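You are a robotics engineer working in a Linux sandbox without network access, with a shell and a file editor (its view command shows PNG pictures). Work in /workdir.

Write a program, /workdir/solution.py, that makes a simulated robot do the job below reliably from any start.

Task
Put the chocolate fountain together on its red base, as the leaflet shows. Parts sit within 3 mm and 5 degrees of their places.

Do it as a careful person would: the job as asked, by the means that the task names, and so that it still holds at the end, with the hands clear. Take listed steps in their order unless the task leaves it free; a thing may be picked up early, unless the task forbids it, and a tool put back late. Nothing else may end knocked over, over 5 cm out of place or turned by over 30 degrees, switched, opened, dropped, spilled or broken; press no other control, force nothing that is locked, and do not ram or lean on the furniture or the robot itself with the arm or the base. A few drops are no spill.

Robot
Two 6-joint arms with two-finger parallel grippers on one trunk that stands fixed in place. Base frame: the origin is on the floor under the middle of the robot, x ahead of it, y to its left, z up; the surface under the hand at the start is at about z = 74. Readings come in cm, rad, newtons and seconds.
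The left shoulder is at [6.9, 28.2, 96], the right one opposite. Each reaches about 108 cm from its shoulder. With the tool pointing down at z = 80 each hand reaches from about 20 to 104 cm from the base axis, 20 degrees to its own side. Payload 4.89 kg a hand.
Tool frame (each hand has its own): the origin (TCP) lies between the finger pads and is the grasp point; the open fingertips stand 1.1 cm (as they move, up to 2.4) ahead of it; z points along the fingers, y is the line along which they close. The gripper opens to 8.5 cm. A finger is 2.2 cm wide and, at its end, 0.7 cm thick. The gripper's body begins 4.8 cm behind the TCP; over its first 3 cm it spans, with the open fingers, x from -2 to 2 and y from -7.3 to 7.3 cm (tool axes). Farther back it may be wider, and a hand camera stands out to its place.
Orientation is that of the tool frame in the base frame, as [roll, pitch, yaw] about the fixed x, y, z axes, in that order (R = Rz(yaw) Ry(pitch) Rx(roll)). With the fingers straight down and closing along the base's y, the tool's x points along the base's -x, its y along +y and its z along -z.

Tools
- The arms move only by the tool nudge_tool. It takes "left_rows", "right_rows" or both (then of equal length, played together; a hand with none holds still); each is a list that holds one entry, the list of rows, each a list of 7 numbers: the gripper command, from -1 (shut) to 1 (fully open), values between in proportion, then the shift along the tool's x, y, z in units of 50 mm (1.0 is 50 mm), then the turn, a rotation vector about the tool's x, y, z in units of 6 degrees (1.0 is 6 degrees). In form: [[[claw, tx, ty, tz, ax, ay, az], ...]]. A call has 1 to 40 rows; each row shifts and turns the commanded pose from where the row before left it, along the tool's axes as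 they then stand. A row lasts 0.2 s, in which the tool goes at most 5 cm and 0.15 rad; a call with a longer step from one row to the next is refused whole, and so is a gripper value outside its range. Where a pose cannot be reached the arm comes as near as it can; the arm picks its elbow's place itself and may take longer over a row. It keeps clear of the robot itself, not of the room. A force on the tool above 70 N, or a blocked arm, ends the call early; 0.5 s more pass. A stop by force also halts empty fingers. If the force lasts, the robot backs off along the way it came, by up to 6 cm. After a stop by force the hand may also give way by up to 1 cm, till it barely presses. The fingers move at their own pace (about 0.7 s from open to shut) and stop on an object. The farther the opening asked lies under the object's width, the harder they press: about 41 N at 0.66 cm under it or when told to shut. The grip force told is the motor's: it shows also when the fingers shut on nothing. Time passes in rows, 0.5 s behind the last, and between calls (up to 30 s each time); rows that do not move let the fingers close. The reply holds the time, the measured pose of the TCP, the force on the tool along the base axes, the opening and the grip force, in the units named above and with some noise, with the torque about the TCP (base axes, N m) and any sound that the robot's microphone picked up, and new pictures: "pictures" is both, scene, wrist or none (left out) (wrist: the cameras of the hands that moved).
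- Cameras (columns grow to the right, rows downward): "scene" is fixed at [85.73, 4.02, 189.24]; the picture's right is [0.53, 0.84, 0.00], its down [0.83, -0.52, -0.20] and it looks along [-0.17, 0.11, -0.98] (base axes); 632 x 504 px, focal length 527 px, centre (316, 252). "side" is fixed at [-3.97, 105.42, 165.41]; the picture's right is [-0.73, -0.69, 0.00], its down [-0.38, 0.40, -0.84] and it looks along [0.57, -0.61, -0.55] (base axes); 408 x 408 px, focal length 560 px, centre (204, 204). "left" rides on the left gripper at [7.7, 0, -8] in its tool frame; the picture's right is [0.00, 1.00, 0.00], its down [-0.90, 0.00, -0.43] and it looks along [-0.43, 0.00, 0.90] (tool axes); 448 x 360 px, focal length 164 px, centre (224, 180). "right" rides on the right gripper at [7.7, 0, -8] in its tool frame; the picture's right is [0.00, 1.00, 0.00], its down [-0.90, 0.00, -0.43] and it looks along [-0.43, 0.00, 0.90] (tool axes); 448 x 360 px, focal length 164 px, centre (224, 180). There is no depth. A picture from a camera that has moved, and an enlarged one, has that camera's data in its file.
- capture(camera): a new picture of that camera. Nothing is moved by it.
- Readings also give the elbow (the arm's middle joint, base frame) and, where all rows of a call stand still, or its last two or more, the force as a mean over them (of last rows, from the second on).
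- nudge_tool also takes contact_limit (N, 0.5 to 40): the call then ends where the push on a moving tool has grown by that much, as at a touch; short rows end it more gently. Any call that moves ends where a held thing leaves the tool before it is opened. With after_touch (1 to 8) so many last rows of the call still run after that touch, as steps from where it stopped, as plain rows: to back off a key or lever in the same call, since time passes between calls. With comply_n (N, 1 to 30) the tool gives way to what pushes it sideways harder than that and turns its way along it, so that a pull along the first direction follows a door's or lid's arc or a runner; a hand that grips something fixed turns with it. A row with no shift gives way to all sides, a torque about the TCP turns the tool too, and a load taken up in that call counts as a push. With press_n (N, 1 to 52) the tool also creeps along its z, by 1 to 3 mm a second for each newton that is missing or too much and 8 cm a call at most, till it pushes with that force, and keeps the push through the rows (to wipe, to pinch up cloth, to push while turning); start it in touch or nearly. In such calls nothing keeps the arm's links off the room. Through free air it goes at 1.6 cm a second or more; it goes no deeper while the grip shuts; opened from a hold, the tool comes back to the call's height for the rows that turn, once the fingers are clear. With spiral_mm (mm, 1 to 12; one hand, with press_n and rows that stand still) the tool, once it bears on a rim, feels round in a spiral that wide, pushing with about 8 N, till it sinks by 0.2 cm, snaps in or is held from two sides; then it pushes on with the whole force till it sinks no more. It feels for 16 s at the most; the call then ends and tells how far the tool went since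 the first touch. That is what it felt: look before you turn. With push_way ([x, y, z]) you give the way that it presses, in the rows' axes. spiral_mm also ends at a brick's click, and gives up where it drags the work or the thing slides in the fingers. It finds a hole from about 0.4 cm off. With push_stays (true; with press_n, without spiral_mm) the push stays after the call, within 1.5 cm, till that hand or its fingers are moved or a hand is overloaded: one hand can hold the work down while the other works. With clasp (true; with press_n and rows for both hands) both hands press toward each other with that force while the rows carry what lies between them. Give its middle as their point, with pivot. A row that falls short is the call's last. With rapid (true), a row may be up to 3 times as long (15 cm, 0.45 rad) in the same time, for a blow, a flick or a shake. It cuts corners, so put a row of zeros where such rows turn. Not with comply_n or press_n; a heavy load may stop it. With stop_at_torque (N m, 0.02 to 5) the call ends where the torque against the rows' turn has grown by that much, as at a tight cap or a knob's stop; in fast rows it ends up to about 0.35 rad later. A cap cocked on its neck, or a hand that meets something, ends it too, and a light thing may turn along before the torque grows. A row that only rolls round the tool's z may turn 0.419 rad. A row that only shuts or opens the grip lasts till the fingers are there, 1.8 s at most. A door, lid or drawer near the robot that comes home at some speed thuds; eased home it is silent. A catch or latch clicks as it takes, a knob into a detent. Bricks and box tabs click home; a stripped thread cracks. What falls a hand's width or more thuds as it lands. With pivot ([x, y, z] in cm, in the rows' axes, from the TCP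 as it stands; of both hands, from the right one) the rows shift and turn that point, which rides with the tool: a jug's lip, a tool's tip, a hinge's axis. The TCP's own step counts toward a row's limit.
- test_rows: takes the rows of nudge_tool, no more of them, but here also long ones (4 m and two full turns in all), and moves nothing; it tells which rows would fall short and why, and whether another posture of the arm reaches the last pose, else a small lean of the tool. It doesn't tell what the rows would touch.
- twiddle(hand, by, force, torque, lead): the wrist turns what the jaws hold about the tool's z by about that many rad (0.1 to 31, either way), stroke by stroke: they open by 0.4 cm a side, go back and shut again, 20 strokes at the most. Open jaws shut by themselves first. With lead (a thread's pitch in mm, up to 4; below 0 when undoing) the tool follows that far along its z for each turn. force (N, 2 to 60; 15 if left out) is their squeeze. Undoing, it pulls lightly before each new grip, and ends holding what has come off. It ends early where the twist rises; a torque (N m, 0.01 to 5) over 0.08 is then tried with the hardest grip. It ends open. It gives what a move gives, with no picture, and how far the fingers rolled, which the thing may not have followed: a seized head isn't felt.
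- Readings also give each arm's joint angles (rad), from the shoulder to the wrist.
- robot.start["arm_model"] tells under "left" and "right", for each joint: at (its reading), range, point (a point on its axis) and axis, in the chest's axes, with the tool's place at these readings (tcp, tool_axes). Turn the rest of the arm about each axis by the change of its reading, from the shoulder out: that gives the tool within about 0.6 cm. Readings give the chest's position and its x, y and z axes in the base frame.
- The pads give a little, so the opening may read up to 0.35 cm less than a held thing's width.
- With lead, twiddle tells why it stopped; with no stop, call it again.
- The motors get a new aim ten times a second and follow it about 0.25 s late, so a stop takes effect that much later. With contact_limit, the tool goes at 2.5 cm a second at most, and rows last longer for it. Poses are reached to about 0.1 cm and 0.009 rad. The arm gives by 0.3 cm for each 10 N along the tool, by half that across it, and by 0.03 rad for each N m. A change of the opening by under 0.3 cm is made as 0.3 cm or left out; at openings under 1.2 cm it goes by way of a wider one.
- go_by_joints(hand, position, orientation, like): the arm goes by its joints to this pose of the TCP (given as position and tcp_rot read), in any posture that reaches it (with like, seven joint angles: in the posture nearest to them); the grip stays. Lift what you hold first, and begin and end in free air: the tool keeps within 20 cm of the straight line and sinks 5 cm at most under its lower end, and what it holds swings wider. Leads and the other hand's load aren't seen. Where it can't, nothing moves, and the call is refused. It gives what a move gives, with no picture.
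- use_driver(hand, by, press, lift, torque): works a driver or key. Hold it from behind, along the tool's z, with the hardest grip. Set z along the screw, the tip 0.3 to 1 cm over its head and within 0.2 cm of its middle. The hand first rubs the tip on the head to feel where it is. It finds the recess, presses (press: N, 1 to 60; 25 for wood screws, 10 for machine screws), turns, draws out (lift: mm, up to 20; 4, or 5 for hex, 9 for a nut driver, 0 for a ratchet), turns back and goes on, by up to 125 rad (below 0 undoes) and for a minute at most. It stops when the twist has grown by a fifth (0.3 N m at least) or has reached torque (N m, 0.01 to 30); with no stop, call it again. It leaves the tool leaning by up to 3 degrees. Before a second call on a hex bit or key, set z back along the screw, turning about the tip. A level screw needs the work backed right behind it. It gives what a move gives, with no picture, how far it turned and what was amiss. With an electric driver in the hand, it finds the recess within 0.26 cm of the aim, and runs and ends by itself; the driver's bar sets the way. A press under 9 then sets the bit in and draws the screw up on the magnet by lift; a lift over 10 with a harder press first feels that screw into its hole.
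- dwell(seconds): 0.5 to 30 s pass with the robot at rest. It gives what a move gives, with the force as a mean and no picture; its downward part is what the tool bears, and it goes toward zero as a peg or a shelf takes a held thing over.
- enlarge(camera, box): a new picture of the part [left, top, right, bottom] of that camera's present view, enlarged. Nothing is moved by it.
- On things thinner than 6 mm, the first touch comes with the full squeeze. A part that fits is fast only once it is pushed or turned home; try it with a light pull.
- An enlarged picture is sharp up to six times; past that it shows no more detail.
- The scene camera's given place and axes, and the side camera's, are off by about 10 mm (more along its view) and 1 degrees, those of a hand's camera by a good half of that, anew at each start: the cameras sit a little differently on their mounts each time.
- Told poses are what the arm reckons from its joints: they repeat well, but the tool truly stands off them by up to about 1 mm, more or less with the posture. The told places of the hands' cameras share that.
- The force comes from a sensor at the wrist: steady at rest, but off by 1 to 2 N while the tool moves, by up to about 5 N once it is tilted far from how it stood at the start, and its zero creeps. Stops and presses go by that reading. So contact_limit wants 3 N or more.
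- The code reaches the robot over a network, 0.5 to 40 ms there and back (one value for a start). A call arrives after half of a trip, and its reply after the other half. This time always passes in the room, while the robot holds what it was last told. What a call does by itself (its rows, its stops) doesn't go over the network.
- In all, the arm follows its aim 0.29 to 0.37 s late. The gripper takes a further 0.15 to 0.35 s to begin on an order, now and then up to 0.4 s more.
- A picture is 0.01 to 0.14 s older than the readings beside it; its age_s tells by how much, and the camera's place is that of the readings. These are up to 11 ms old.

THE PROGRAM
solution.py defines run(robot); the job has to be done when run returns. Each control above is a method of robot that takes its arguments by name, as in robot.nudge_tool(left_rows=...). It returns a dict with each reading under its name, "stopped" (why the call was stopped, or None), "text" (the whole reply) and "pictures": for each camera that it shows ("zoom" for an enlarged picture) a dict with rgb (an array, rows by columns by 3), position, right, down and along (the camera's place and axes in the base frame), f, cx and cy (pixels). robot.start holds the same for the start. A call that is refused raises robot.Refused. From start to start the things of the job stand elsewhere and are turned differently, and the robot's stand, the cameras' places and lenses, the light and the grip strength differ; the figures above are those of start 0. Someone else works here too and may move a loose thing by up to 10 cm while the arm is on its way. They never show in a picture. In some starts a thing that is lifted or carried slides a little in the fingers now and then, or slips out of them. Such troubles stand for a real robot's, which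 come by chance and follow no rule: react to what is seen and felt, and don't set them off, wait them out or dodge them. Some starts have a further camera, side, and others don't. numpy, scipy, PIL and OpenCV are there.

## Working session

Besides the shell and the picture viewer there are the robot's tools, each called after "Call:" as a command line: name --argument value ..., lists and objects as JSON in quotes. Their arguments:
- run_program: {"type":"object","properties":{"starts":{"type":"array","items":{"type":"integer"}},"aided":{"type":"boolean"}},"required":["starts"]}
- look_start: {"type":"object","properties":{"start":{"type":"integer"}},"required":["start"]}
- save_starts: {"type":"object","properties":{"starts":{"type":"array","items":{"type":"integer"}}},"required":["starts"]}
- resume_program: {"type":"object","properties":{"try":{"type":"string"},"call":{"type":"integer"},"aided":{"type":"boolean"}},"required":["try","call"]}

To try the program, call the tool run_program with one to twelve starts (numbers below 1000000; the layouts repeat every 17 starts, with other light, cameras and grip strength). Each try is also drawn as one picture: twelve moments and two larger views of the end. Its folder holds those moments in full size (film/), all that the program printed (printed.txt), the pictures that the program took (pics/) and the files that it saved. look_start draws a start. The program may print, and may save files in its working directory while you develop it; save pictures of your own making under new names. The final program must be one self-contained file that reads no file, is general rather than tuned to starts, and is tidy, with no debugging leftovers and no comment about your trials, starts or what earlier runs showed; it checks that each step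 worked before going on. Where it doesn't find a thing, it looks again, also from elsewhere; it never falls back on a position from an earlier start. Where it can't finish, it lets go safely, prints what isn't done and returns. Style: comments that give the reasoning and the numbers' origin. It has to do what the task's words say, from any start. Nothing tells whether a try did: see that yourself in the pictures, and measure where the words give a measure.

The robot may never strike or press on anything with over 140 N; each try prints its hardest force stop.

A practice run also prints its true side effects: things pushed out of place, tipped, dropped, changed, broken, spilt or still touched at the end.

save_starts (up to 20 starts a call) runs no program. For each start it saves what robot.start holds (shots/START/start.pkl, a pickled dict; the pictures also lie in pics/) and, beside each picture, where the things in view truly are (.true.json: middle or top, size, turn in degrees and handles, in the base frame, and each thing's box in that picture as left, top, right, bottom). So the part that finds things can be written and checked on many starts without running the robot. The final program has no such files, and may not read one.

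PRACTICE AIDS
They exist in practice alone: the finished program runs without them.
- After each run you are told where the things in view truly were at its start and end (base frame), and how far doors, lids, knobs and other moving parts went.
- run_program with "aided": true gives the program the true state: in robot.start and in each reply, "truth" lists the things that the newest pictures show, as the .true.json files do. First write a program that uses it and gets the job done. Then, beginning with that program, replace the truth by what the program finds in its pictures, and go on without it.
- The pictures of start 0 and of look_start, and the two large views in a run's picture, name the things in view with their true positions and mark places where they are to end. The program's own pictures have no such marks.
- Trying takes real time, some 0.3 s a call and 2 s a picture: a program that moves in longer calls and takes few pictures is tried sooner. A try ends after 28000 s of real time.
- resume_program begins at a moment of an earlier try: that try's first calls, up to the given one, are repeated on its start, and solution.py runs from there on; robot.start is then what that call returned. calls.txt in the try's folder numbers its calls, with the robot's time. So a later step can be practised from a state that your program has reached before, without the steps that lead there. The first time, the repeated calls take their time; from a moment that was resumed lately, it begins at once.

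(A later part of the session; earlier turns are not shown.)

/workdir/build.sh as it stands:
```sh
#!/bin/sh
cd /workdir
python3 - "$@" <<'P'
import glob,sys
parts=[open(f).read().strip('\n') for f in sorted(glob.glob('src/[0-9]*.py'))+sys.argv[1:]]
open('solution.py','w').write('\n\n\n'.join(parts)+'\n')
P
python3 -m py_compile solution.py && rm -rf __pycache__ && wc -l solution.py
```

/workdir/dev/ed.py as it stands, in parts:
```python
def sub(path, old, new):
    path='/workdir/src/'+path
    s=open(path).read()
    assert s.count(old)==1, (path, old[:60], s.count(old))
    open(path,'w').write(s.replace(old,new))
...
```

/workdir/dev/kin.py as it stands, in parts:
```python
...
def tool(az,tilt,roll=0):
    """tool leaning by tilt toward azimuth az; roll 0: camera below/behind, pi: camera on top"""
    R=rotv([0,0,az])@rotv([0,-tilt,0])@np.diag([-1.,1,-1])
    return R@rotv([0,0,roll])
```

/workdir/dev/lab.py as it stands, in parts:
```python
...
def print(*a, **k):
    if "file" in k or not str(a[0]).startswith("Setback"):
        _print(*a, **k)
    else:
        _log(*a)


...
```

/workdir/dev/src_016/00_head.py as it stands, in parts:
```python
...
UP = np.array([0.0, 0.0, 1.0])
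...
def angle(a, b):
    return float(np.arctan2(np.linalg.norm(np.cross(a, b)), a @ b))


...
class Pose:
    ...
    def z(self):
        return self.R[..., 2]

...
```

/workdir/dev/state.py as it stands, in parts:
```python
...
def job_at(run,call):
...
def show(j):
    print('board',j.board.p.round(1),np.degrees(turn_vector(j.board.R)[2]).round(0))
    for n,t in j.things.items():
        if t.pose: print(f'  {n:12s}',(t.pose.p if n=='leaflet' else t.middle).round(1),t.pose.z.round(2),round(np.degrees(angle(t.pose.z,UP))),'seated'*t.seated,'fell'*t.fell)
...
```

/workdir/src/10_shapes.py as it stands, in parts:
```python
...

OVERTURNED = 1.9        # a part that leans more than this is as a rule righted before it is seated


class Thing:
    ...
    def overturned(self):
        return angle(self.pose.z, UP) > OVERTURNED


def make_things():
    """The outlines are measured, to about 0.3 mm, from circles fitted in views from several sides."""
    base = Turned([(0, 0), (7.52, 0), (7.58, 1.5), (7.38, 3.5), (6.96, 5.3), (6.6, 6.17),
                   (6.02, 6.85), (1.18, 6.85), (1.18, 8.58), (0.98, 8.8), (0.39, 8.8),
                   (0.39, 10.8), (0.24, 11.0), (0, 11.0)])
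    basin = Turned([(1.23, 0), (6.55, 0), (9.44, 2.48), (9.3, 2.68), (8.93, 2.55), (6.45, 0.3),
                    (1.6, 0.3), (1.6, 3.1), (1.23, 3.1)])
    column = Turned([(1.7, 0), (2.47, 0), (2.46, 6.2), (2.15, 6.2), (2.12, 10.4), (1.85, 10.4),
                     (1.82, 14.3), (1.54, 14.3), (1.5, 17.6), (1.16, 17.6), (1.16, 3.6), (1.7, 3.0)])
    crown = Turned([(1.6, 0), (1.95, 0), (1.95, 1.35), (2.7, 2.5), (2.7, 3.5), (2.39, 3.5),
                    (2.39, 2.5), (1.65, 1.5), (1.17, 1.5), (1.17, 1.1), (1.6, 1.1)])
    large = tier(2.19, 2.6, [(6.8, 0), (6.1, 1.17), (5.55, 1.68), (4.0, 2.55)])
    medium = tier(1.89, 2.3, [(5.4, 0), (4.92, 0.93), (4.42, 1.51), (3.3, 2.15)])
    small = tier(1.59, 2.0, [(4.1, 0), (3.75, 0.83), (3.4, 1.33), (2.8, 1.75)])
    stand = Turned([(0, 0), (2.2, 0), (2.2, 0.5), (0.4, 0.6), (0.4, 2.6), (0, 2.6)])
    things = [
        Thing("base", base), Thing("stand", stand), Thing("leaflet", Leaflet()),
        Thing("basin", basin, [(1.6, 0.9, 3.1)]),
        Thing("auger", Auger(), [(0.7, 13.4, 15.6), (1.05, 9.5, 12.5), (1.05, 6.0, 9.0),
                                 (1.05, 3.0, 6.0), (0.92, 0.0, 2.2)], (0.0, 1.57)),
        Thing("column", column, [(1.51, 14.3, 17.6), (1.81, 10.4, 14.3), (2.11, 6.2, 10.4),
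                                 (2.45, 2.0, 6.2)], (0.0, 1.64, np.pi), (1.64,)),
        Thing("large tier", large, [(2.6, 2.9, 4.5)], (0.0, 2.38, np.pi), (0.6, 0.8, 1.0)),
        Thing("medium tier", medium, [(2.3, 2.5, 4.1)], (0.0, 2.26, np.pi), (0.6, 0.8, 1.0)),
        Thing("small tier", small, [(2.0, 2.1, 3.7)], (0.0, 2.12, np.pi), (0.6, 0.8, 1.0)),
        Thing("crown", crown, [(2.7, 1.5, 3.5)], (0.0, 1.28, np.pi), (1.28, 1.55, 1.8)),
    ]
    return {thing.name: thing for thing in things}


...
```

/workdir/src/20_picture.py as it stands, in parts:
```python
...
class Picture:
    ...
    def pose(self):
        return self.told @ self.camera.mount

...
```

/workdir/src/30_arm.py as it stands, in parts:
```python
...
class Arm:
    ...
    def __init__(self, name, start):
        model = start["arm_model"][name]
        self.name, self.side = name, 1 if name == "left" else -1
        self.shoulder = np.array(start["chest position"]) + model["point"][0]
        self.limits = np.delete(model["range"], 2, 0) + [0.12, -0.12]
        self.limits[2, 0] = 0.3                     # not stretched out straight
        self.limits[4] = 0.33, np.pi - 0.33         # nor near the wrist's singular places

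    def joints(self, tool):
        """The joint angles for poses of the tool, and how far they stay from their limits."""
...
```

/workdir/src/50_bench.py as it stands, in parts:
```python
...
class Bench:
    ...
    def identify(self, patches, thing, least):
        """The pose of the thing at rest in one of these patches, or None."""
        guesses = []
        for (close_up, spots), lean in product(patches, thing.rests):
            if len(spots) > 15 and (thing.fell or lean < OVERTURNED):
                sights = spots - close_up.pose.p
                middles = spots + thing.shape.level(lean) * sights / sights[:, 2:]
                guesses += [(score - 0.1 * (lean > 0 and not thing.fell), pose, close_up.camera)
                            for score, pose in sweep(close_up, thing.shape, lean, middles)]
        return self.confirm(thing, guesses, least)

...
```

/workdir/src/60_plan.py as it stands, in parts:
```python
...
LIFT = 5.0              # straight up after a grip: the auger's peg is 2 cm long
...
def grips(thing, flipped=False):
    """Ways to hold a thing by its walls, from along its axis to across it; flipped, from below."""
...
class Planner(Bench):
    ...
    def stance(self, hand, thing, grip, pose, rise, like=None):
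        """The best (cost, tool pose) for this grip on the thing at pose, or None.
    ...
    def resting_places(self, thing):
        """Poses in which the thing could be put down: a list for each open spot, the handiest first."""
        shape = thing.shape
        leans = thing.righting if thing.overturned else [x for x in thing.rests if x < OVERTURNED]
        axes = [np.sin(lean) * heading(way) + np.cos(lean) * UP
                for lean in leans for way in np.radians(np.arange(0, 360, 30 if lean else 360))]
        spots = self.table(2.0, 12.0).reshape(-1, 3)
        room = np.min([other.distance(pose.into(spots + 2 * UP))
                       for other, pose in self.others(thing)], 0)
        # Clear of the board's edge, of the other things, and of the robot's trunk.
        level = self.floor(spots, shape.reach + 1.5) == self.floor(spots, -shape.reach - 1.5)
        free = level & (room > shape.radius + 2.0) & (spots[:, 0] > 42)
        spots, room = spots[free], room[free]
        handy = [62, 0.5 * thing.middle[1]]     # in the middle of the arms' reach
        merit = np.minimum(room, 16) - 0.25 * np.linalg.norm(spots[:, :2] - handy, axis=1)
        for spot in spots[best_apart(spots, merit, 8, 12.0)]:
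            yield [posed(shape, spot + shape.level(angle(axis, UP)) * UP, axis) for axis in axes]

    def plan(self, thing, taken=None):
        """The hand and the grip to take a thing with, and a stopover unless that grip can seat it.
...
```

```bash
cd /workdir; grep -l "fell short" runs/*/log.txt; awk '/ c2[789][0-9]\]| c3[0-9][0-9]\]/' runs/017_start145/log.txt | grep -i "large tier" | cut -c1-200 | head -40
```

```text
runs/015_start123/log.txt
runs/015_start126/log.txt
runs/015_start128/log.txt
runs/017_start141/log.txt
runs/017_start145/log.txt
[ 459.0 c270]   m130 left large tier s=0.96 n=284 sp=0.6 mid=[76.5  34.88 77.12] d=[-0.22 -0.09 -0.2 ] ax=[  0.31  -0.56 100.  ] ERR [-0.2  -0.12 -0.08] tilt 0
[ 461.5 c272]   m131 left large tier s=0.93 n=278 sp=0.25 mid=[76.54 34.89 77.11] d=[ 0.03 -0.02 -0.14] ax=[  0.29  -0.41 100.  ] ERR [-0.16 -0.11 -0.09] tilt 0
[ 469.9 c277]   m132 left large tier s=0.95 n=298 sp=0.25 mid=[76.46 34.89 82.09] d=[-0.07  0.01 -0.14] ax=[  0.22  -0.74 100.  ] ERR [-0.14 -0.11 -0.11] tilt 0
[ 474.9 c278] LAB drop large tier stack [ 75.61  19.31 105.15] lean 0.0 stack [74.5  14.65]
[ 479.2 c281] Setback: lab large tier stack.
[ 484.4 c287]   m135 scene large tier s=0.39 n=273 sp=0.6 mid=[74.36 15.09 86.9 ] d=[-0.21  0.39 -2.42] ax=[  2.86 -12.38  99.19] ERR [ -2.24 -10.01   6.3 ] tilt 108
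[ 484.4 c292]   m139 scene large tier s=0.81 n=321 sp=0.5 mid=[76.67 25.   80.5 ] d=[-0.52  0.29  2.45] ax=[ -6.98 -94.9  -30.74] ERR [ 0.07 -0.1  -0.1 ] tilt 108
[ 484.4 c293]   m140 scene large tier s=0.63 n=364 sp=0.5 mid=[77.47 28.86 80.22] d=[-0.23  0.1   1.09] ax=[ 29.45  86.23 -41.19] ERR [ 0.87  3.76 -0.38] tilt 108
[ 484.4 c294]   m141 scene large tier s=0.07 n=273 sp=0.5 mid=[79.07 27.   76.54] d=[-0.31 -0.01 -0.7 ] ax=[-39.54 -40.44  82.47] ERR [ 2.47  1.9  -4.06] tilt 108
[ 484.4 c295]   m142 scene large tier s=0.12 n=255 sp=0.5 mid=[77.99 29.9  75.92] d=[-1.18  0.15 -2.18] ax=[-24.25  56.08  79.17] ERR [ 1.39  4.8  -4.68] tilt 108
[ 484.4 c296]   m143 scene large tier s=0.10 n=325 sp=0.5 mid=[77.56 27.06 77.63] d=[ 0.03 -0.06  0.13] ax=[ 23.87  30.21 -92.29] ERR [ 0.96  1.96 -2.97] tilt 108
[ 484.4 c297]   m144 scene large tier s=0.11 n=389 sp=0.5 mid=[79.29 29.5  77.32] d=[0.39 0.02 0.68] ax=[ 16.35  17.36 -97.11] ERR [ 2.69  4.4  -3.28] tilt 108
[ 484.4 c297] PLAN large tier
[ 484.4 c297] MISHAP in plan no hand can take the large tier to its seat
[ 484.4 c297] Setback: no hand can take the large tier to its seat.
[ 484.4 c302]   m147 scene large tier s=0.81 n=321 sp=0.25 mid=[76.65 25.01 80.56] d=[-0.02  0.    0.05] ax=[ -6.99 -94.91 -30.72] ERR [ 0.05 -0.09 -0.04] tilt 108
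[ 484.4 c305] LOOK_FOR large tier
[ 510.0 c310]   m151 right large tier s=0.20 n=43 sp=0.5 mid=[73.42 62.98 78.35] d=[0.3  0.   0.94] ax=[-96.62   9.56 -23.93] ERR [-3.18 37.88 -2.25] tilt 108
[ 510.0 c311]   m152 right large tier s=0.06 n=152 sp=0.5 mid=[87.53 40.64 78.23] d=[-0.1   0.05  0.05] ax=[-63.14   4.61 -77.41] ERR [10.93 15.54 -2.37] tilt 108
[ 510.0 c312]   m153 right large tier s=0.20 n=17 sp=0.5 mid=[74.   64.74 77.81] d=[-0.01  0.03  0.32] ax=[-94.68  19.57 -25.53] ERR [-2.6  39.64 -2.79] tilt 108
[ 510.0 c313]   m154 right large tier s=0.02 n=135 sp=0.5 mid=[86.81 37.55 78.86] d=[-0.04  0.02  0.01] ax=[-63.29   4.51 -77.3 ] ERR [10.21 12.45 -1.74] tilt 108
[ 510.0 c314]   m155 right large tier s=0.12 n=140 sp=0.5 mid=[86.27 41.92 77.56] d=[ 0.16 -0.12  0.22] ax=[ -2.73 -13.72  99.02] ERR [ 9.67 16.82 -3.04] tilt 108
[ 510.0 c315]   m156 right large tier s=0.10 n=134 sp=0.5 mid=[84.94 39.86 78.45] d=[ 0.2  -0.14  0.06] ax=[-7.75  5.46 99.55] ERR [ 8.34 14.76 -2.15] tilt 108
[ 510.0 c316]   scatter large tier 71 cpu 0.4 [(0.64, [73.9, 68.5, 79.7], 1.8), (0.59, [75.7, 71.2, 80.7], 1.3)] TRUE ([76.6, 25.1, 80.6], 108)
[ 510.0 c316]   scatter large tier 445 cpu 1.1 [(0.49, [92.9, 46.3, 79.4], 0.8), (0.47, [90.7, 43.1, 81.4], 0.8)] TRUE ([76.6, 25.1, 80.6], 108)
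[ 510.0 c316]   scatter large tier 1623 cpu 3.0 [(0.45, [84.3, 14.6, 89.9], 1.3), (0.43, [82.1, 13.3, 90.0], 1.3)] TRUE ([76.6, 25.1, 80.6], 108)
[ 530.4 c321]   m157 left large tier s=0.36 n=171 sp=0.5 mid=[85.75 27.01 78.75] d=[ 0.02 -0.09  0.18] ax=[-62.05   0.11 -78.42] ERR [ 9.15  1.91 -1.85] tilt 108
[ 530.4 c322]   m158 left large tier s=0.10 n=146 sp=0.5 mid=[87.92 25.81 77.03] d=[ 0.01  0.52 -0.45] ax=[-62.07   0.11 -78.41] ERR [11.32  0.71 -3.57] tilt 108
[ 530.4 c323]   m159 left large tier s=0.11 n=368 sp=0.5 mid=[80.83 29.98 77.63] d=[-0.    0.13 -0.09] ax=[  6.27   3.07 -99.76] ERR [ 4.23  4.88 -2.97] tilt 108
[ 530.4 c324]   m160 left large tier s=0.13 n=287 sp=0.5 mid=[84.35 29.52 78.36] d=[-0.08  0.1   0.18] ax=[-9.5  -2.35 99.52] ERR [ 7.75  4.42 -2.24] tilt 108
[ 530.4 c325]   m161 left large tier s=0.11 n=218 sp=0.5 mid=[86.57 28.83 76.63] d=[-0.09 -0.03  0.07] ax=[-7.35 16.32 98.39] ERR [ 9.97  3.73 -3.97] tilt 108
[ 530.4 c326]   m162 left large tier s=0.10 n=343 sp=0.5 mid=[77.86 30.37 77.59] d=[-0.04  0.02  0.18] ax=[ 25.02   2.03 -96.8 ] ERR [ 1.26  5.27 -3.01] tilt 108
[ 530.4 c327]   scatter large tier 435 cpu 1.0 [(0.66, [76.8, 25.0, 80.4], 1.9), (0.45, [75.7, 25.0, 82.3], 1.9)] TRUE ([76.6, 25.1, 80.6], 108)
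[ 530.4 c327]   scatter large tier 1623 cpu 2.2 [(0.36, [86.4, 13.5, 86.9], 2.6), (0.35, [79.2, 5.5, 87.7], 0.7)] TRUE ([76.6, 25.1, 80.6], 108)
[ 530.4 c328]   m163 left large tier s=0.77 n=227 sp=0.5 mid=[76.6  25.03 80.6 ] d=[-0.18  0.02  0.23] ax=[ -6.77 -94.94 -30.67] ERR [ 0.   -0.07  0.  ] tilt 108
[ 530.4 c329]   m164 left large tier s=0.77 n=217 sp=0.5 mid=[76.55 25.03 80.66] d=[ 0.86  0.01 -1.63] ax=[ -6.8  -94.95 -30.63] ERR [-0.05 -0.07  0.06] tilt 108
[ 530.4 c330]   m165 left large tier s=0.09 n=192 sp=0.5 mid=[84.5  30.18 79.75] d=[-0.04  0.57 -0.01] ax=[-62.05   0.11 -78.42] ERR [ 7.9   5.08 -0.85] tilt 108
[ 530.4 c331]   m166 left large tier s=0.36 n=142 sp=0.5 mid=[88.5  26.71 76.58] d=[-0.07 -0.02 -0.45] ax=[-62.05   0.1  -78.42] ERR [11.9   1.61 -4.02] tilt 108
[ 530.4 c332]   m167 left large tier s=0.12 n=300 sp=0.5 mid=[86.33 27.77 84.34] d=[ 0.06  0.09 -0.02] ax=[65.02  0.04 75.97] ERR [9.73 2.67 3.74] tilt 108
[ 530.4 c333]   m168 left large tier s=0.53 n=286 sp=0.5 mid=[85.81 30.46 84.45] d=[0.2  1.91 1.88] ax=[62.05 -0.08 78.42] ERR [9.21 5.36 3.85] tilt 108
```

```bash
cd /workdir; grep -h -B2 "fell short" runs/015_start12[368]/log.txt runs/017_start145/log.txt | cut -c1-190 | head -50; python3 - <<'P'
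import cv2,numpy as np
a=[cv2.imread(f'/workdir/runs/017_start145/m{n}.jpg') for n in (139,163)]
a=[cv2.resize(x,(500,400)) for x in a];cv2.imwrite('/workdir/pics/a.png',np.hstack(a))
P
```

```text
[ 435.0 c240]    left 1 rows  at [ 76.68  13.66 108.03] off [ 0.31 -0.24 -1.25]mm rot [ 0.94 -1.7  -0.74] F [ 1.1  0.4 -0.6] open 7.30  
[ 436.7 c241]    left 5 rows  at [ 77.02  14.41 109.85] off [-0.56 -0.11 -1.15]mm rot [ 0.94 -1.7  -0.74] F [ 1.   0.3 -0.8] open 7.30  
[ 438.3 c242]    left 6 rows  at [ 77.84  15.84 113.32] off [ -7.32 -11.59 -29.79]mm rot [-0.03 -3.35  0.57] F [ 0.8  0.4 -0.4] open 7.30 it fell short 
--
[ 303.9 c212]    SOUND heard: thud
[ 303.9 c212]    right 5 rows  at [ 79.08   1.25 121.36] off [ 0.56  0.4  -0.24]mm rot [-3.71  0.87  1.77] F [ 0.7  0.3 -1.4] open 5.02  
[ 305.5 c213]    right 6 rows  at [ 78.21   0.79 126.37] off [  2.42   1.99 -19.06]mm rot [ 4.45 -7.09  0.87] F [ 0.8  0.3 -1.7] open 5.02 it fell short 
--
[ 752.3 c481]    SOUND heard: thud
[ 752.3 c481]    left 5 rows  at [ 81.24  17.63 121.19] off [-0.06  1.42 -1.04]mm rot [-1.24  1.4   0.28] F [-0.2 -0.2 -0.3] open 4.99  
[ 753.6 c482]    left 6 rows  at [ 80.79  17.8  125.37] off [  0.75   0.46 -28.99]mm rot [-2.55 -4.77  0.62] F [ 0.4 -0.4  0.2] open 4.99 it fell short 
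--
[ 882.5 c564]    left 1 rows  at [ 75.66  17.79 108.15] off [-0.16  0.05 -0.02]mm rot [ 0.33  0.22 -1.97] F [ 0.1 -2.   1.1] open 7.25  
[ 884.2 c565]    left 5 rows  at [ 76.06  18.53 109.92] off [-0.38  0.1  -0.43]mm rot [ 0.56 -1.39 -1.43] F [ 0.1 -1.8  1.1] open 7.25  
[ 885.7 c566]    left 6 rows  at [ 77.12  20.57 114.86] off [ -4.58  -5.25 -14.42]mm rot [-0.31 -0.89  2.57] F [-0.1 -2.7  1.2] open 7.25 it fell short 
--
[ 476.3 c279]    left 1 rows  at [ 76.12  19.95 108.34] off [ 0.2   0.31 -0.64]mm rot [ 0.19 -0.76 -0.7 ] F [-0.6 -0.1 -1.6] open 7.23  
[ 477.9 c280]    left 5 rows  at [ 76.5   20.62 110.15] off [-0.26 -0.31 -0.65]mm rot [ 0.19 -0.76 -0.7 ] F [-0.4 -0.4 -1.9] open 7.23  
[ 479.2 c281]    left 6 rows  at [ 77.38  22.26 114.14] off [ -6.39  -9.56 -24.15]mm rot [ 3.31 -3.34  0.07] F [ 0.  -0.2 -1.2] open 7.23 it fell short 
```

View /workdir/pics/a.png

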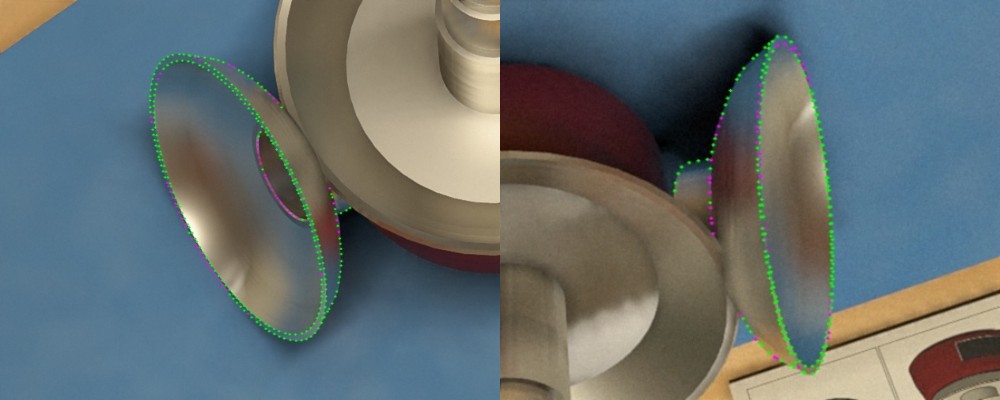

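```bash
cd /workdir/dev; python3 - <<'P'
from ed import *
sub('30_arm.py','''        self.limits[2, 0] = 0.3                     # not stretched out straight
''','''        self.limits[0, 1] = 0.85        # from 0.92 inward the trunk or the other arm is in the way
        self.limits[2, 0] = 0.3         # not stretched out straight
''')
sub('30_arm.py','0.33, np.pi - 0.33         # nor near','0.33, np.pi - 0.33     # nor near')
sub('10_shapes.py','''OVERTURNED = 1.9        # a part that leans more than this is as a rule righted before it is seated
''','''UPSIDE_DOWN = 1.9       # a part rests at a greater lean only after a fall
''')
sub('10_shapes.py','''        return angle(self.pose.z, UP) > OVERTURNED
''','''        return angle(self.pose.z, UP) > max(self.righting, default=np.pi) + 0.2
''')
sub('10_shapes.py','(0.92, 0.0, 2.2)], (0.0, 1.57)),','(0.92, 0.0, 2.2)], (0.0, 1.57), (1.57,)),')
sub('50_bench.py','lean < OVERTURNED','lean < UPSIDE_DOWN')
sub('60_plan.py','x < OVERTURNED','x < UPSIDE_DOWN')
P
grep -n OVERTURNED *.py ../src/*.py; python3 - <<'P'
from state import *
np.set_printoptions(precision=2,suppress=True,linewidth=200)
def lean(g): return round(np.degrees(np.arctan2(g.tool.z[0],-g.tool.z[2])))
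for run,c in (('017_start145',297),('017_start141',440)):
    j=job_at(run,c);show(j);T=j.things['large tier']
    h,g,stop=j.plan(T);print(h.name,lean(g),g.width,stop and (stop.p,stop.z))
    print(h.joints(j.stance(h,T,g,T.pose,LIFT)[1]),h.joints(j.stance(h,T,g,stop,LIFT)[1]))
P
(python3 t_plan.py 0 1 2 3 4 5 6 7 8 > /tmp/p1.txt &  python3 t_plan.py 9 10 11 12 13 14 15 16 > /tmp/p2.txt; wait); cat /tmp/p[12].txt
```

```text
board [76.3 16.5 74. ] -0.0
  base         [74.5 14.7 80.6] [-0.  0.  1.] 0 seated 
  stand        [ 68.1 -18.6  76.3] [ 0. -0.  1.] 0  
  leaflet      [104.3  39.8  74. ] [0. 0. 1.] 0  
  basin        [74.5 14.7 83.7] [0. 0. 1.] 0 seated fell
  auger        [74.5 14.8 91.7] [0. 0. 1.] 0 seated fell
  column       [74.6 14.7 91.3] [0. 0. 1.] 0 seated 
  large tier   [76.7 25.  80.5] [-0.07 -0.95 -0.31] 108  fell
  medium tier  [73.9 53.1 77.1] [ 0. -0.  1.] 0  
  small tier   [58.7 33.  76.5] [-0.16 -0.    0.99] 9  
  crown        [86.5 56.4 76.8] [-0. -0.  1.] 0  
left -139 0.6 (array([46.36, 24.23, 78.88]), array([-0.  , -0.72,  0.7 ]))
(array([-0.12,  0.8 ,  1.13,  1.62,  1.08, -0.12]), array(0.75)) (array([-0.53,  0.76,  1.91,  1.  ,  0.71, -1.46]), array(0.38))
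board [66.6 10.5 74. ] 0.0
  base         [66.5 10.  80.6] [-0.  0.  1.] 0 seated 
  stand        [ 59.1 -25.   76.3] [-0. -0.  1.] 0  
  leaflet      [92.9 39.2 74. ] [0. 0. 1.] 0  
  basin        [66.6 10.  83.6] [0. 0. 1.] 0 seated fell
  auger        [66.7 10.1 91.7] [0. 0. 1.] 0 seated fell
  column       [66.6 10.1 91.3] [0. 0. 1.] 0 seated fell
  large tier   [78.5 28.3 77.3] [-0.  0. -1.] 180  fell
  medium tier  [63.4 48.1 77.1] [-0. -0.  1.] 0  
  small tier   [50.1 21.9 76.6] [-0.2  -0.    0.98] 11  
  crown        [77.5 53.8 76.3] [-0.    0.33  0.95] 19  
left -139 0.6 (array([69.49, 32.18, 80.72]), array([-0.42, -0.73,  0.54]))
(array([-0.32,  0.82,  1.4 ,  1.95,  0.89, -0.41]), array(0.56)) (array([-0.42,  1.04,  1.01,  0.67,  0.78,  1.49]), array(0.45))
0   97>99>119>119 |col r-20/1.5 0.1 0.3 85>87>117>107>107    152s cpu 46
1   97>99>119>119 |col l-10/1.5 0.4 0.0 85>87>116>107>107    153s cpu 44
2   82>86>110>110 |col r-50/2.1 0.2 0.3 85>87>116>107>107    150s cpu 46
3   82>86>110>110 |col r-60/2.1 0.4 0.6 85>87>115>107>107    155s cpu 42
4   97>99>119>119 |col r20/1.5 0.1 0.3 85>87>117>107>107    150s cpu 36
5   82>86>86>83 |col r-100/2.1 0.2 0.1 via [ 66. -11.  77.][ 0.9 -0.5 -0.1] 83>86>110>110 |col r-60/2.1 0.1 0.5 85>87>116>107>107    165s cpu 50
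6   97>99>119>119 |col r0/1.5 0.1 0.2 85>87>116>107>107    145s cpu 34
7   97>99>119>119 |col r20/1.5 0.1 0.3 85>100>116>107    147s cpu 43
8   97>99>119>119 |col r0/1.5 0.1 0.1 85>87>116>107>107    157s cpu 38
9   97>112>120>119 |col l10/1.5 0.2 0.1 85>87>117>107>107    137s cpu 41
10   97>99>119>119 |col r-10/1.5 0.1 0.5 85>87>116>107>107    147s cpu 47
11   82>86>83>83 |col r-110/2.1 0.4 0.3 via [63. -6. 77.][-0.9  0.5 -0.1] 83>86>110>110 |col l50/2.1 0.5 0.3 85>87>115>107>107    176s cpu 62
12   97>99>119>119 |col r30/1.5 0.1 0.3 85>100>116>107    151s cpu 37
13   97>99>119>119 |col r-10/1.5 0.1 0.3 85>108>108>107    144s cpu 33
14   82>86>110>110 |col r-50/2.1 0.3 0.5 85>87>116>107>107    155s cpu 36
15   82>86>86>83 |col r-100/2.1 0.2 0.1 via [64. -9. 77.][ 0.9  0.5 -0.1] 83>86>115>110>110 |col r-60/2.1 0.2 0.5 85>87>116>107>107    168s cpu 49
16   97>99>119>119 |col r-30/1.5 0.1 0.3 85>87>119>107>107    153s cpu 39
```

```bash
cd /workdir; ./build.sh dev/debug.py dev/lab.py
```

```text
2271 solution.py
```

Call:
run_program --starts '[147,148,149,150,151,152]' --aided true

```text
start 147: the program ran to its end; ended at 833 s after 490 calls; force stops 0; side effects: fountain column on the floor; picture: runs/020_start147/film.png
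truly, at the start (base frame, cm): fountain base middle [70.8, 12.7, 80.5], turned -173.0 degrees; fountain basin middle [68.5, -6.5, 76.6], turned -90.0 degrees; spiral auger middle [59.0, -20.0, 83.4], turned -90.0 degrees; fountain column middle [96.5, -7.5, 76.2], turned 72.0 degrees; large fountain tier middle [72.0, 35.0, 77.2], turned -90.0 degrees; medium fountain tier middle [60.5, 48.5, 77.0], turned -90.0 degrees; small fountain tier middle [55.0, 26.1, 76.8], turned -108.0 degrees; fountain crown middle [75.3, 53.0, 76.7], turned 51.0 degrees; blue fountain board middle [66.5, 15.0, 75.8], turned -90.0 degrees
truly, at the end (base frame, cm): fountain base middle [70.8, 12.7, 80.5], turned -173.0 degrees; fountain basin middle [70.8, 12.8, 83.6], turned -75.0 degrees; spiral auger middle [70.8, 12.6, 91.6], turned -70.0 degrees; fountain column middle [127.8, 8.9, 2.3], turned -88.0 degrees; large fountain tier middle [72.0, 35.0, 77.2], turned -90.0 degrees; medium fountain tier middle [60.5, 48.5, 77.0], turned -90.0 degrees; small fountain tier middle [55.0, 26.1, 76.8], turned -108.0 degrees; fountain crown middle [75.3, 53.0, 76.7], turned 51.0 degrees
Not in place: column, large tier, medium tier, small tier, crown.

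start 148: the program ran to its end; ended at 448 s after 291 calls; force stops 0; side effects: none; picture: runs/020_start148/film.png
truly, at the start (base frame, cm): fountain base middle [84.0, 1.4, 80.5], turned -86.0 degrees; fountain basin middle [73.4, -20.7, 76.6], turned 166.0 degrees; spiral auger middle [69.0, -35.0, 83.4], turned -90.0 degrees; fountain column middle [90.0, -37.3, 83.8], turned -123.0 degrees; large fountain tier middle [82.0, 20.0, 77.2], turned -90.0 degrees; medium fountain tier middle [73.1, 37.5, 77.0], turned -83.0 degrees; small fountain tier middle [60.4, 18.3, 76.7], turned 18.0 degrees; fountain crown middle [88.4, 38.0, 76.7], turned -161.0 degrees
truly, at the end (base frame, cm): fountain base middle [84.0, 1.4, 80.5], turned -86.0 degrees; fountain basin middle [84.0, 1.4, 83.6], turned -134.0 degrees; spiral auger middle [84.0, 1.4, 91.6], turned 64.0 degrees; fountain column middle [111.3, -30.4, 76.3], turned -146.0 degrees; large fountain tier middle [82.0, 20.0, 77.2], turned -90.0 degrees; medium fountain tier middle [73.1, 37.5, 77.0], turned -83.0 degrees; small fountain tier middle [60.4, 18.3, 76.7], turned 18.0 degrees; fountain crown middle [88.4, 38.0, 76.7], turned -161.0 degrees
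Not in place: column, large tier, medium tier, small tier, crown.

start 149: the program ran to its end; ended at 1274 s after 726 calls; force stops 0; side effects: fountain large was dropped, not set down; fountain column was dropped, not set down; fountain medium was dropped, not set down; picture: runs/020_start149/film.png
truly, at the start (base frame, cm): fountain base middle [72.2, 4.0, 80.5], turned 87.0 degrees; fountain basin middle [78.5, -16.5, 76.6], turned -90.0 degrees; spiral auger middle [69.0, -30.0, 83.4], turned -90.0 degrees; fountain column middle [83.1, -34.6, 83.8], turned 97.0 degrees; large fountain tier middle [82.0, 25.0, 77.2], turned -90.0 degrees; medium fountain tier middle [70.5, 38.5, 77.0], turned -90.0 degrees; small fountain tier middle [65.0, 19.3, 76.8], turned -68.0 degrees; fountain crown middle [80.4, 44.7, 76.7], turned 5.0 degrees; blue fountain board middle [76.5, 5.0, 75.8], turned -90.0 degrees
truly, at the end (base frame, cm): fountain base middle [72.2, 4.0, 80.5], turned 87.0 degrees; fountain basin middle [72.2, 4.0, 83.6], turned -59.0 degrees; spiral auger middle [72.2, 4.0, 91.6], turned -62.0 degrees; fountain column middle [72.1, 4.0, 91.2], turned 118.0 degrees; large fountain tier middle [72.1, 3.9, 88.2], turned -163.0 degrees; medium fountain tier middle [72.1, 4.0, 92.6], turned -13.0 degrees; small fountain tier middle [72.2, 3.9, 96.7], turned 163.0 degrees; fountain crown middle [72.2, 3.9, 100.6], turned -94.0 degrees
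The fountain is put together.

start 150: the program ran to its end; ended at 1006 s after 572 calls; force stops 0; side effects: none; picture: runs/020_start150/film.png
truly, at the start (base frame, cm): fountain base middle [69.8, 11.1, 80.5], turned 9.0 degrees; fountain basin middle [70.8, -10.0, 76.6], turned -5.0 degrees; spiral auger middle [59.0, -25.0, 83.4], turned -90.0 degrees; fountain column middle [78.4, -44.8, 76.3], turned 176.0 degrees; large fountain tier middle [72.0, 30.0, 77.2], turned -90.0 degrees; medium fountain tier middle [61.5, 47.0, 77.0], turned -32.0 degrees; small fountain tier middle [53.0, 27.4, 76.8], turned 167.0 degrees; fountain crown middle [77.9, 42.0, 76.7], turned -119.0 degrees; blue fountain board middle [66.5, 10.0, 75.8], turned -90.0 degrees
truly, at the end (base frame, cm): fountain base middle [69.8, 11.1, 80.5], turned 9.0 degrees; fountain basin middle [69.8, 11.0, 83.6], turned 10.0 degrees; spiral auger middle [69.8, 11.1, 91.6], turned -124.0 degrees; fountain column middle [69.8, 11.0, 91.2], turned 32.0 degrees; large fountain tier middle [69.8, 11.0, 88.2], turned -15.0 degrees; medium fountain tier middle [69.8, 11.0, 92.6], turned 140.0 degrees; small fountain tier middle [69.8, 11.0, 96.7], turned 34.0 degrees; fountain crown middle [69.8, 11.0, 100.6], turned -71.0 degrees
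The fountain is put together.

start 151: the program ran to its end; ended at 1245 s after 674 calls; force stops 0; side effects: fountain large was dropped, not set down; fountain column was dropped, not set down; picture: runs/020_start151/film.png
truly, at the start (base frame, cm): fountain base middle [69.9, 12.6, 80.5], turned -116.0 degrees; fountain basin middle [67.9, -10.5, 76.6], turned -91.0 degrees; spiral auger middle [58.1, -23.9, 83.4], turned -91.0 degrees; fountain column middle [95.3, -23.0, 76.2], turned 89.0 degrees; large fountain tier middle [72.0, 30.9, 77.2], turned -91.0 degrees; medium fountain tier middle [60.7, 44.6, 77.0], turned -91.0 degrees; small fountain tier middle [55.1, 30.1, 76.8], turned -178.0 degrees; fountain crown middle [72.6, 46.0, 76.7], turned -56.0 degrees; blue fountain board middle [66.2, 11.0, 75.8], turned -91.0 degrees; fountain leaflet middle [93.6, 38.9, 87.3], turned -89.0 degrees
truly, at the end (base frame, cm): fountain base middle [69.9, 12.6, 80.5], turned -116.0 degrees; fountain basin middle [69.9, 12.6, 83.6], turned -74.0 degrees; spiral auger middle [69.9, 12.5, 91.6], turned -72.0 degrees; fountain column middle [69.9, 12.5, 91.2], turned 95.0 degrees; large fountain tier middle [69.9, 12.5, 88.2], turned -104.0 degrees; medium fountain tier middle [69.8, 12.5, 92.6], turned 134.0 degrees; small fountain tier middle [69.8, 12.5, 96.7], turned 154.0 degrees; fountain crown middle [70.0, 12.5, 100.6], turned -67.0 degrees
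The fountain is put together.

start 152: the program ran to its end; ended at 1995 s after 1052 calls; force stops 0; side effects: none; picture: runs/020_start152/film.png
truly, at the start (base frame, cm): fountain base middle [76.5, 10.0, 80.5], turned -90.0 degrees; fountain basin middle [78.5, -11.5, 76.6], turned -90.0 degrees; spiral auger middle [69.0, -25.0, 83.4], turned -90.0 degrees; fountain column middle [86.1, -25.8, 83.8], turned -7.0 degrees; large fountain tier middle [82.4, 25.9, 77.2], turned -90.0 degrees; medium fountain tier middle [70.5, 43.5, 77.0], turned -90.0 degrees; small fountain tier middle [57.7, 24.8, 76.4], turned 110.0 degrees; fountain crown middle [81.1, 47.8, 76.7], turned 162.0 degrees; blue fountain board middle [76.5, 10.0, 75.8], turned -90.0 degrees
truly, at the end (base frame, cm): fountain base middle [76.5, 10.0, 80.5], turned -90.0 degrees; fountain basin middle [76.5, 10.0, 83.6], turned -75.0 degrees; spiral auger middle [76.3, 9.4, 91.6], turned -82.0 degrees; fountain column middle [75.0, 4.3, 102.9], turned 32.0 degrees; large fountain tier middle [82.4, 25.9, 77.2], turned -90.0 degrees; medium fountain tier middle [70.5, 43.5, 77.0], turned -90.0 degrees; small fountain tier middle [57.7, 24.8, 76.4], turned 110.0 degrees; fountain crown middle [81.1, 47.8, 76.7], turned 162.0 degrees
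GAVE UP auger
Not in place: column, large tier, medium tier, small tier, crown.
```

```bash
cd /workdir; python3 dev/story.py 020 | sed 's/<stopped in row [0-9]* ([a-z]* hand): the force[^>]*>//g'
```

```text
== 020_start147
 [l40/3.2]  [r-10/1.4]
 DROP c146 auger stack LOOK [l0/1.4]  [r-110/4.2 via -0.1] [r110/4.2 via -0.1]  [r-60/4.2]
 DROP c228 column transit LOOK !c298 column is not to be seen.! LOOK !c359 column is not to be seen.! LOOK !c421 column is not to be seen.! LOOK !c489 column is not to be seen.!
== 020_start148
 [r40/3.2]  [r20/1.4]
 DROP c145 auger stack [r-60/2.1]  [r-30/3.0]
 DROP c208 column transit !c227 no can take column to its seat.! LOOK !c252 no can take column to its seat.! !c262 no can take column to its seat.! LOOK !c281 no can take column to its seat.! !c291 no can take column to its seat.!
== 020_start149
 [r40/3.2]  [r0/1.4] <stopped in row 7 (right hand): the held th> !c129 auger slipped out of fingers.! [r-70/2.1]  [r-20/3.0]
 DROP c191 column stack LOOK [l10/3.0]  [l50/5.2]
 DROP c274 large tier stack LOOK [l-139/0.6 via 0.7] !c315 left does not see large tier.! LOOK !c397 large tier is not to be seen.! [r-139/0.6 via 0.8] !c418 right does not see large tier.! LOOK [r-139/0.6 via 0.8] [r-140/0.6 via 0.7]  [r50/5.2]  [l50/4.6]
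 DROP c551 medium tier stack [l50/4.6]  [l50/4.0]
 DROP c614 small tier flip [l40/4.0]  [l40/5.4]
 DROP c673 crown stack [l50/5.4] 
== 020_start150
 [l40/3.2]  [r-10/1.4]
 DROP c130 auger stack LOOK [l80/2.1]  [r-50/4.2]  [l50/5.2]
 DROP c245 large tier flip [l-139/0.6 via 0.7] [l150/0.7 via 0.7] [l50/5.2]  [l50/4.6]
 DROP c359 medium tier flip [l50/4.6]  [l50/4.0]
 DROP c423 small tier flip [l40/4.0]  [l40/5.4]
 DROP c483 crown stack LOOK [l40/5.4] !c549 column was not where it had been! 
== 020_start151
 [l40/3.2]  [r-10/1.4]
 DROP c123 auger transit [l0/1.4]  [r-100/4.2 via -0.1] [r100/4.1 via -0.1]  [r-60/4.2]
 DROP c205 column transit [l-60/4.2]  [l50/5.2]
 DROP c271 large tier stack LOOK [l50/5.2] !c331 left does not see large tier.! LOOK [l50/5.2]  [l50/4.6]
 DROP c424 medium tier flip [l-143/0.6 via 0.5] [l165/0.5 via 0.5]  [l50/4.6]  [l50/4.0]
 DROP c526 small tier stack [l-147/0.6 via 0.5] [l-156/0.6 via 0.5]  [l40/4.0]  [l40/5.4]
 DROP c621 crown stack [l50/5.4] 
== 020_start152
 [l40/3.2] <stopped in row 6 (left hand): the held thi> !c124 basin slipped out of fingers.! [l40/3.2]  [r-20/1.4]
 DROP c186 auger transit [r-10/1.4]  [r-30/3.0]
 DROP c245 column stack LOOK !c321 auger is not to be seen.! LOOK !c404 auger is not to be seen.! LOOK !c478 auger is not to be seen.! LOOK !c547 auger is not to be seen.! LOOK !c629 auger is not to be seen.! => gave up auger LOOK !c683 column is not to be seen.! LOOK !c750 column is not to be seen.! LOOK !c829 column is not to be seen.! LOOK !c905 column is not to be seen.! LOOK !c972 column is not to be seen.! LOOK !c1051 column is not to be seen.!
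```

```bash
cd /workdir; awk '/ c24[5-9]\]| c25[0-9]\]| c26[0-9]\]/' runs/020_start152/log.txt | cut -c1-200 | grep -v rows | head -30; python3 - <<'P'
import cv2
a=cv2.imread('/workdir/runs/020_start152/film.png');print(a.shape);cv2.imwrite('/workdir/pics/a.png',a[600:])
P
```

```text
[ 403.9 c245] LAB drop column stack [ 76.03   8.36 110.98] lean 0.01 stack [76.48  9.97]
[ 408.8 c248] Setback: lab column stack.
[ 408.8 c248] RECOVER
[ 408.8 c248] SURVEY
[ 408.8 c248] PARK
[ 415.3 c250] FIND_STACK 
[ 415.3 c252]   m121 scene basin s=0.78 n=780 sp=0.5 mid=[76.5  10.06 83.59] d=[-0.21  0.13  0.04] ax=[ -0.14  -0.22 100.  ] ERR [-0.    0.06 -0.01] tilt 0
[ 415.3 c253]   m122 scene auger s=0.25 n=144 sp=0.25 mid=[76.23  9.64 91.53] d=[-0.27 -0.44 -0.07] ax=[-4.12 -4.79 99.8 ] ERR [-0.17  0.24 -0.07] tilt 5
[ 415.3 c254]   m123 scene large tier s=0.98 n=319 sp=0.25 mid=[82.4  26.   77.19] d=[-0.02 -0.01  0.06] ax=[ -0.24  -0.27 100.  ] ERR [ 0.    0.1  -0.01] tilt 0
[ 415.3 c255]   m124 scene medium tier s=1.00 n=290 sp=0.25 mid=[70.48 43.61 77.03] d=[ 0.01  0.   -0.02] ax=[ -0.35  -0.2  100.  ] ERR [-0.02  0.11  0.03] tilt 0
[ 415.3 c256]   m125 scene small tier s=0.90 n=241 sp=0.25 mid=[57.67 24.9  76.4 ] d=[-0.01 -0.    0.01] ax=[-13.31  -0.24  99.11] ERR [-0.03  0.1  -0.  ] tilt 8
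[ 415.3 c257]   m126 scene crown s=0.96 n=279 sp=0.25 mid=[81.08 47.91 76.77] d=[-0.01 -0.01  0.02] ax=[ -0.44  -0.32 100.  ] ERR [-0.02  0.11  0.07] tilt 0
[ 415.3 c259]   m127 scene column s=0.26 n=227 sp=0.5 mid=[87.17 -7.22 77.69] d=[-0.02 -0.08 -0.02] ax=[ 24.79 -96.82  -3.45] ERR [ 12.07 -11.52 -25.21] tilt 39
[ 415.3 c260]   m128 scene column s=0.35 n=167 sp=0.5 mid=[85.04 -0.07 78.39] d=[ 0.41  0.31 -0.21] ax=[-27.68  96.07   2.06] ERR [  9.94  -4.37 -24.51] tilt 39
[ 415.3 c261]   m129 scene column s=0.21 n=316 sp=0.5 mid=[83.36 -0.39 83.47] d=[ 0.02 -0.26 -0.46] ax=[-28.54  21.02  93.51] ERR [  8.26  -4.69 -19.43] tilt 39
[ 415.3 c262]   m130 scene column s=0.13 n=262 sp=0.5 mid=[80.98 -4.31 82.93] d=[-0.3  -0.66  0.09] ax=[ -6.04  -4.59 -99.71] ERR [  5.88  -8.61 -19.97] tilt 39
[ 415.3 c263]   m131 scene column s=0.11 n=260 sp=0.5 mid=[86.62  3.26 83.12] d=[ 0.28  0.83 -0.06] ax=[ 2.9   2.83 99.92] ERR [ 11.52  -1.04 -19.78] tilt 39
[ 415.3 c264]   m132 scene column s=0.23 n=181 sp=0.5 mid=[82.75  2.   81.7 ] d=[-1.   -1.09 -1.31] ax=[ 22.26  17.47 -95.91] ERR [  7.65  -2.3  -21.2 ] tilt 39
[ 415.3 c265]   m133 scene auger s=0.27 n=71 sp=0.5 mid=[86.59  0.35 75.82] d=[-0.07 -0.04 -0.26] ax=[-1.14 99.96 -2.43] ERR [ 10.19  -9.05 -15.78] tilt 5
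[ 415.3 c266]   m134 scene auger s=0.10 n=114 sp=0.5 mid=[87.17 -0.86 75.06] d=[-0.01  0.03 -0.  ] ax=[98.35 14.49 10.8 ] ERR [ 10.77 -10.26 -16.54] tilt 5
[ 415.3 c267]   m135 scene auger s=0.16 n=139 sp=0.5 mid=[83.58 -0.39 83.34] d=[0.45 0.45 0.57] ax=[-15.73  -2.55  98.72] ERR [ 7.18 -9.79 -8.26] tilt 5
[ 415.3 c268]   m136 scene auger s=0.21 n=125 sp=0.5 mid=[83.75 -4.79 81.96] d=[-0.35 -0.5  -0.26] ax=[-31.46   8.68  94.52] ERR [  7.35 -14.19  -9.64] tilt 5
[ 415.3 c268] LOOK_FOR auger
(1000, 1280, 3)
```

View /workdir/pics/a.png

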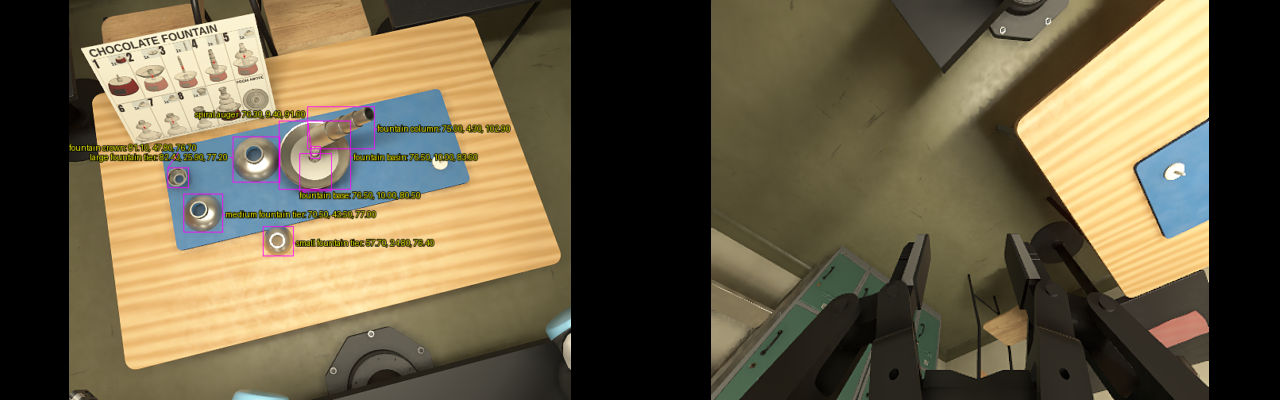

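```bash
cd /workdir; grep -h "LAB drop column" runs/0{15,17,20}*/log.txt | cut -c1-120; cd dev; python3 - <<'P'
from state import *
np.set_printoptions(precision=2,suppress=True,linewidth=200)
def lean(g): return round(np.degrees(np.arctan2(g.tool.z[0],-g.tool.z[2])))
j=job_at('020_start148',227);show(j);T=j.things['column'];h=j.hands[1]
for el in (0.3,0.1):
  h.limits[2,0]=el
  for g in list(grips(T))+list(grips(T,True)):
    s=j.stance(h,T,g,T.pose,LIFT)
    if s: print(el,lean(g),g.width,g.tool.p,s[0],s[1].p,s[1].z)
P
```

```text
[ 416.0 c260] LAB drop column stack [ 67.31   4.1  111.02] lean 0.01 stack [66.61  9.93]
[ 300.8 c210] LAB drop column stack [ 79.57   1.57 111.  ] lean 0.0 stack [78.05  3.94]
[ 749.3 c479] LAB drop column stack [ 81.68  17.46 110.93] lean 0.0 stack [74.58 14.88]
[ 514.9 c288] LAB drop column stack [ 62.5    8.85 111.05] lean 0.01 stack [66.51 10.02]
[ 375.4 c210] LAB drop column stack [ 65.53  -7.97 110.99] lean 0.0 stack [65.45 -2.91]
[ 334.6 c190] LAB drop column stack [ 71.47   7.49 111.02] lean 0.0 stack [68.6  10.04]
[ 422.9 c228] LAB drop column transit [ 75.8   -0.15 101.14] lean 0.49 stack [70.7  12.61]
[ 331.4 c208] LAB drop column transit [ 90.81 -32.71  93.81] lean 0.01 stack [84.03  1.44]
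[ 317.9 c191] LAB drop column stack [ 73.4   -0.29 111.1 ] lean 0.0 stack [72.35  3.96]
[ 388.9 c205] LAB drop column transit [ 67.43   3.84 111.04] lean 0.0 stack [69.81 12.58]
[ 403.9 c245] LAB drop column stack [ 76.03   8.36 110.98] lean 0.01 stack [76.48  9.97]
board [76.6 -0.1 74. ] 0.0
  base         [84.   1.5 80.5] [-0.  0.  1.] 0 seated 
  stand        [ 69.  -35.1  76.3] [-0. -0.  1.] 0  
  leaflet      [103.  29.  74.] [0. 0. 1.] 0  
  basin        [84.   1.4 83.6] [0. 0. 1.] 0 seated 
  auger        [84.1  1.5 91.6] [0. 0. 1.] 0 seated fell
  column       [111.5 -30.5  76.3] [ 0.7  -0.71 -0.07] 94  fell
  large tier   [82.1 20.  77.2] [0. 0. 1.] 0  
  medium tier  [73.2 37.5 77.1] [-0. -0.  1.] 0  
  small tier   [60.5 18.3 76.7] [-0.21  0.    0.98] 12  
  crown        [88.5 38.  76.8] [-0.  0.  1.] 0  
```

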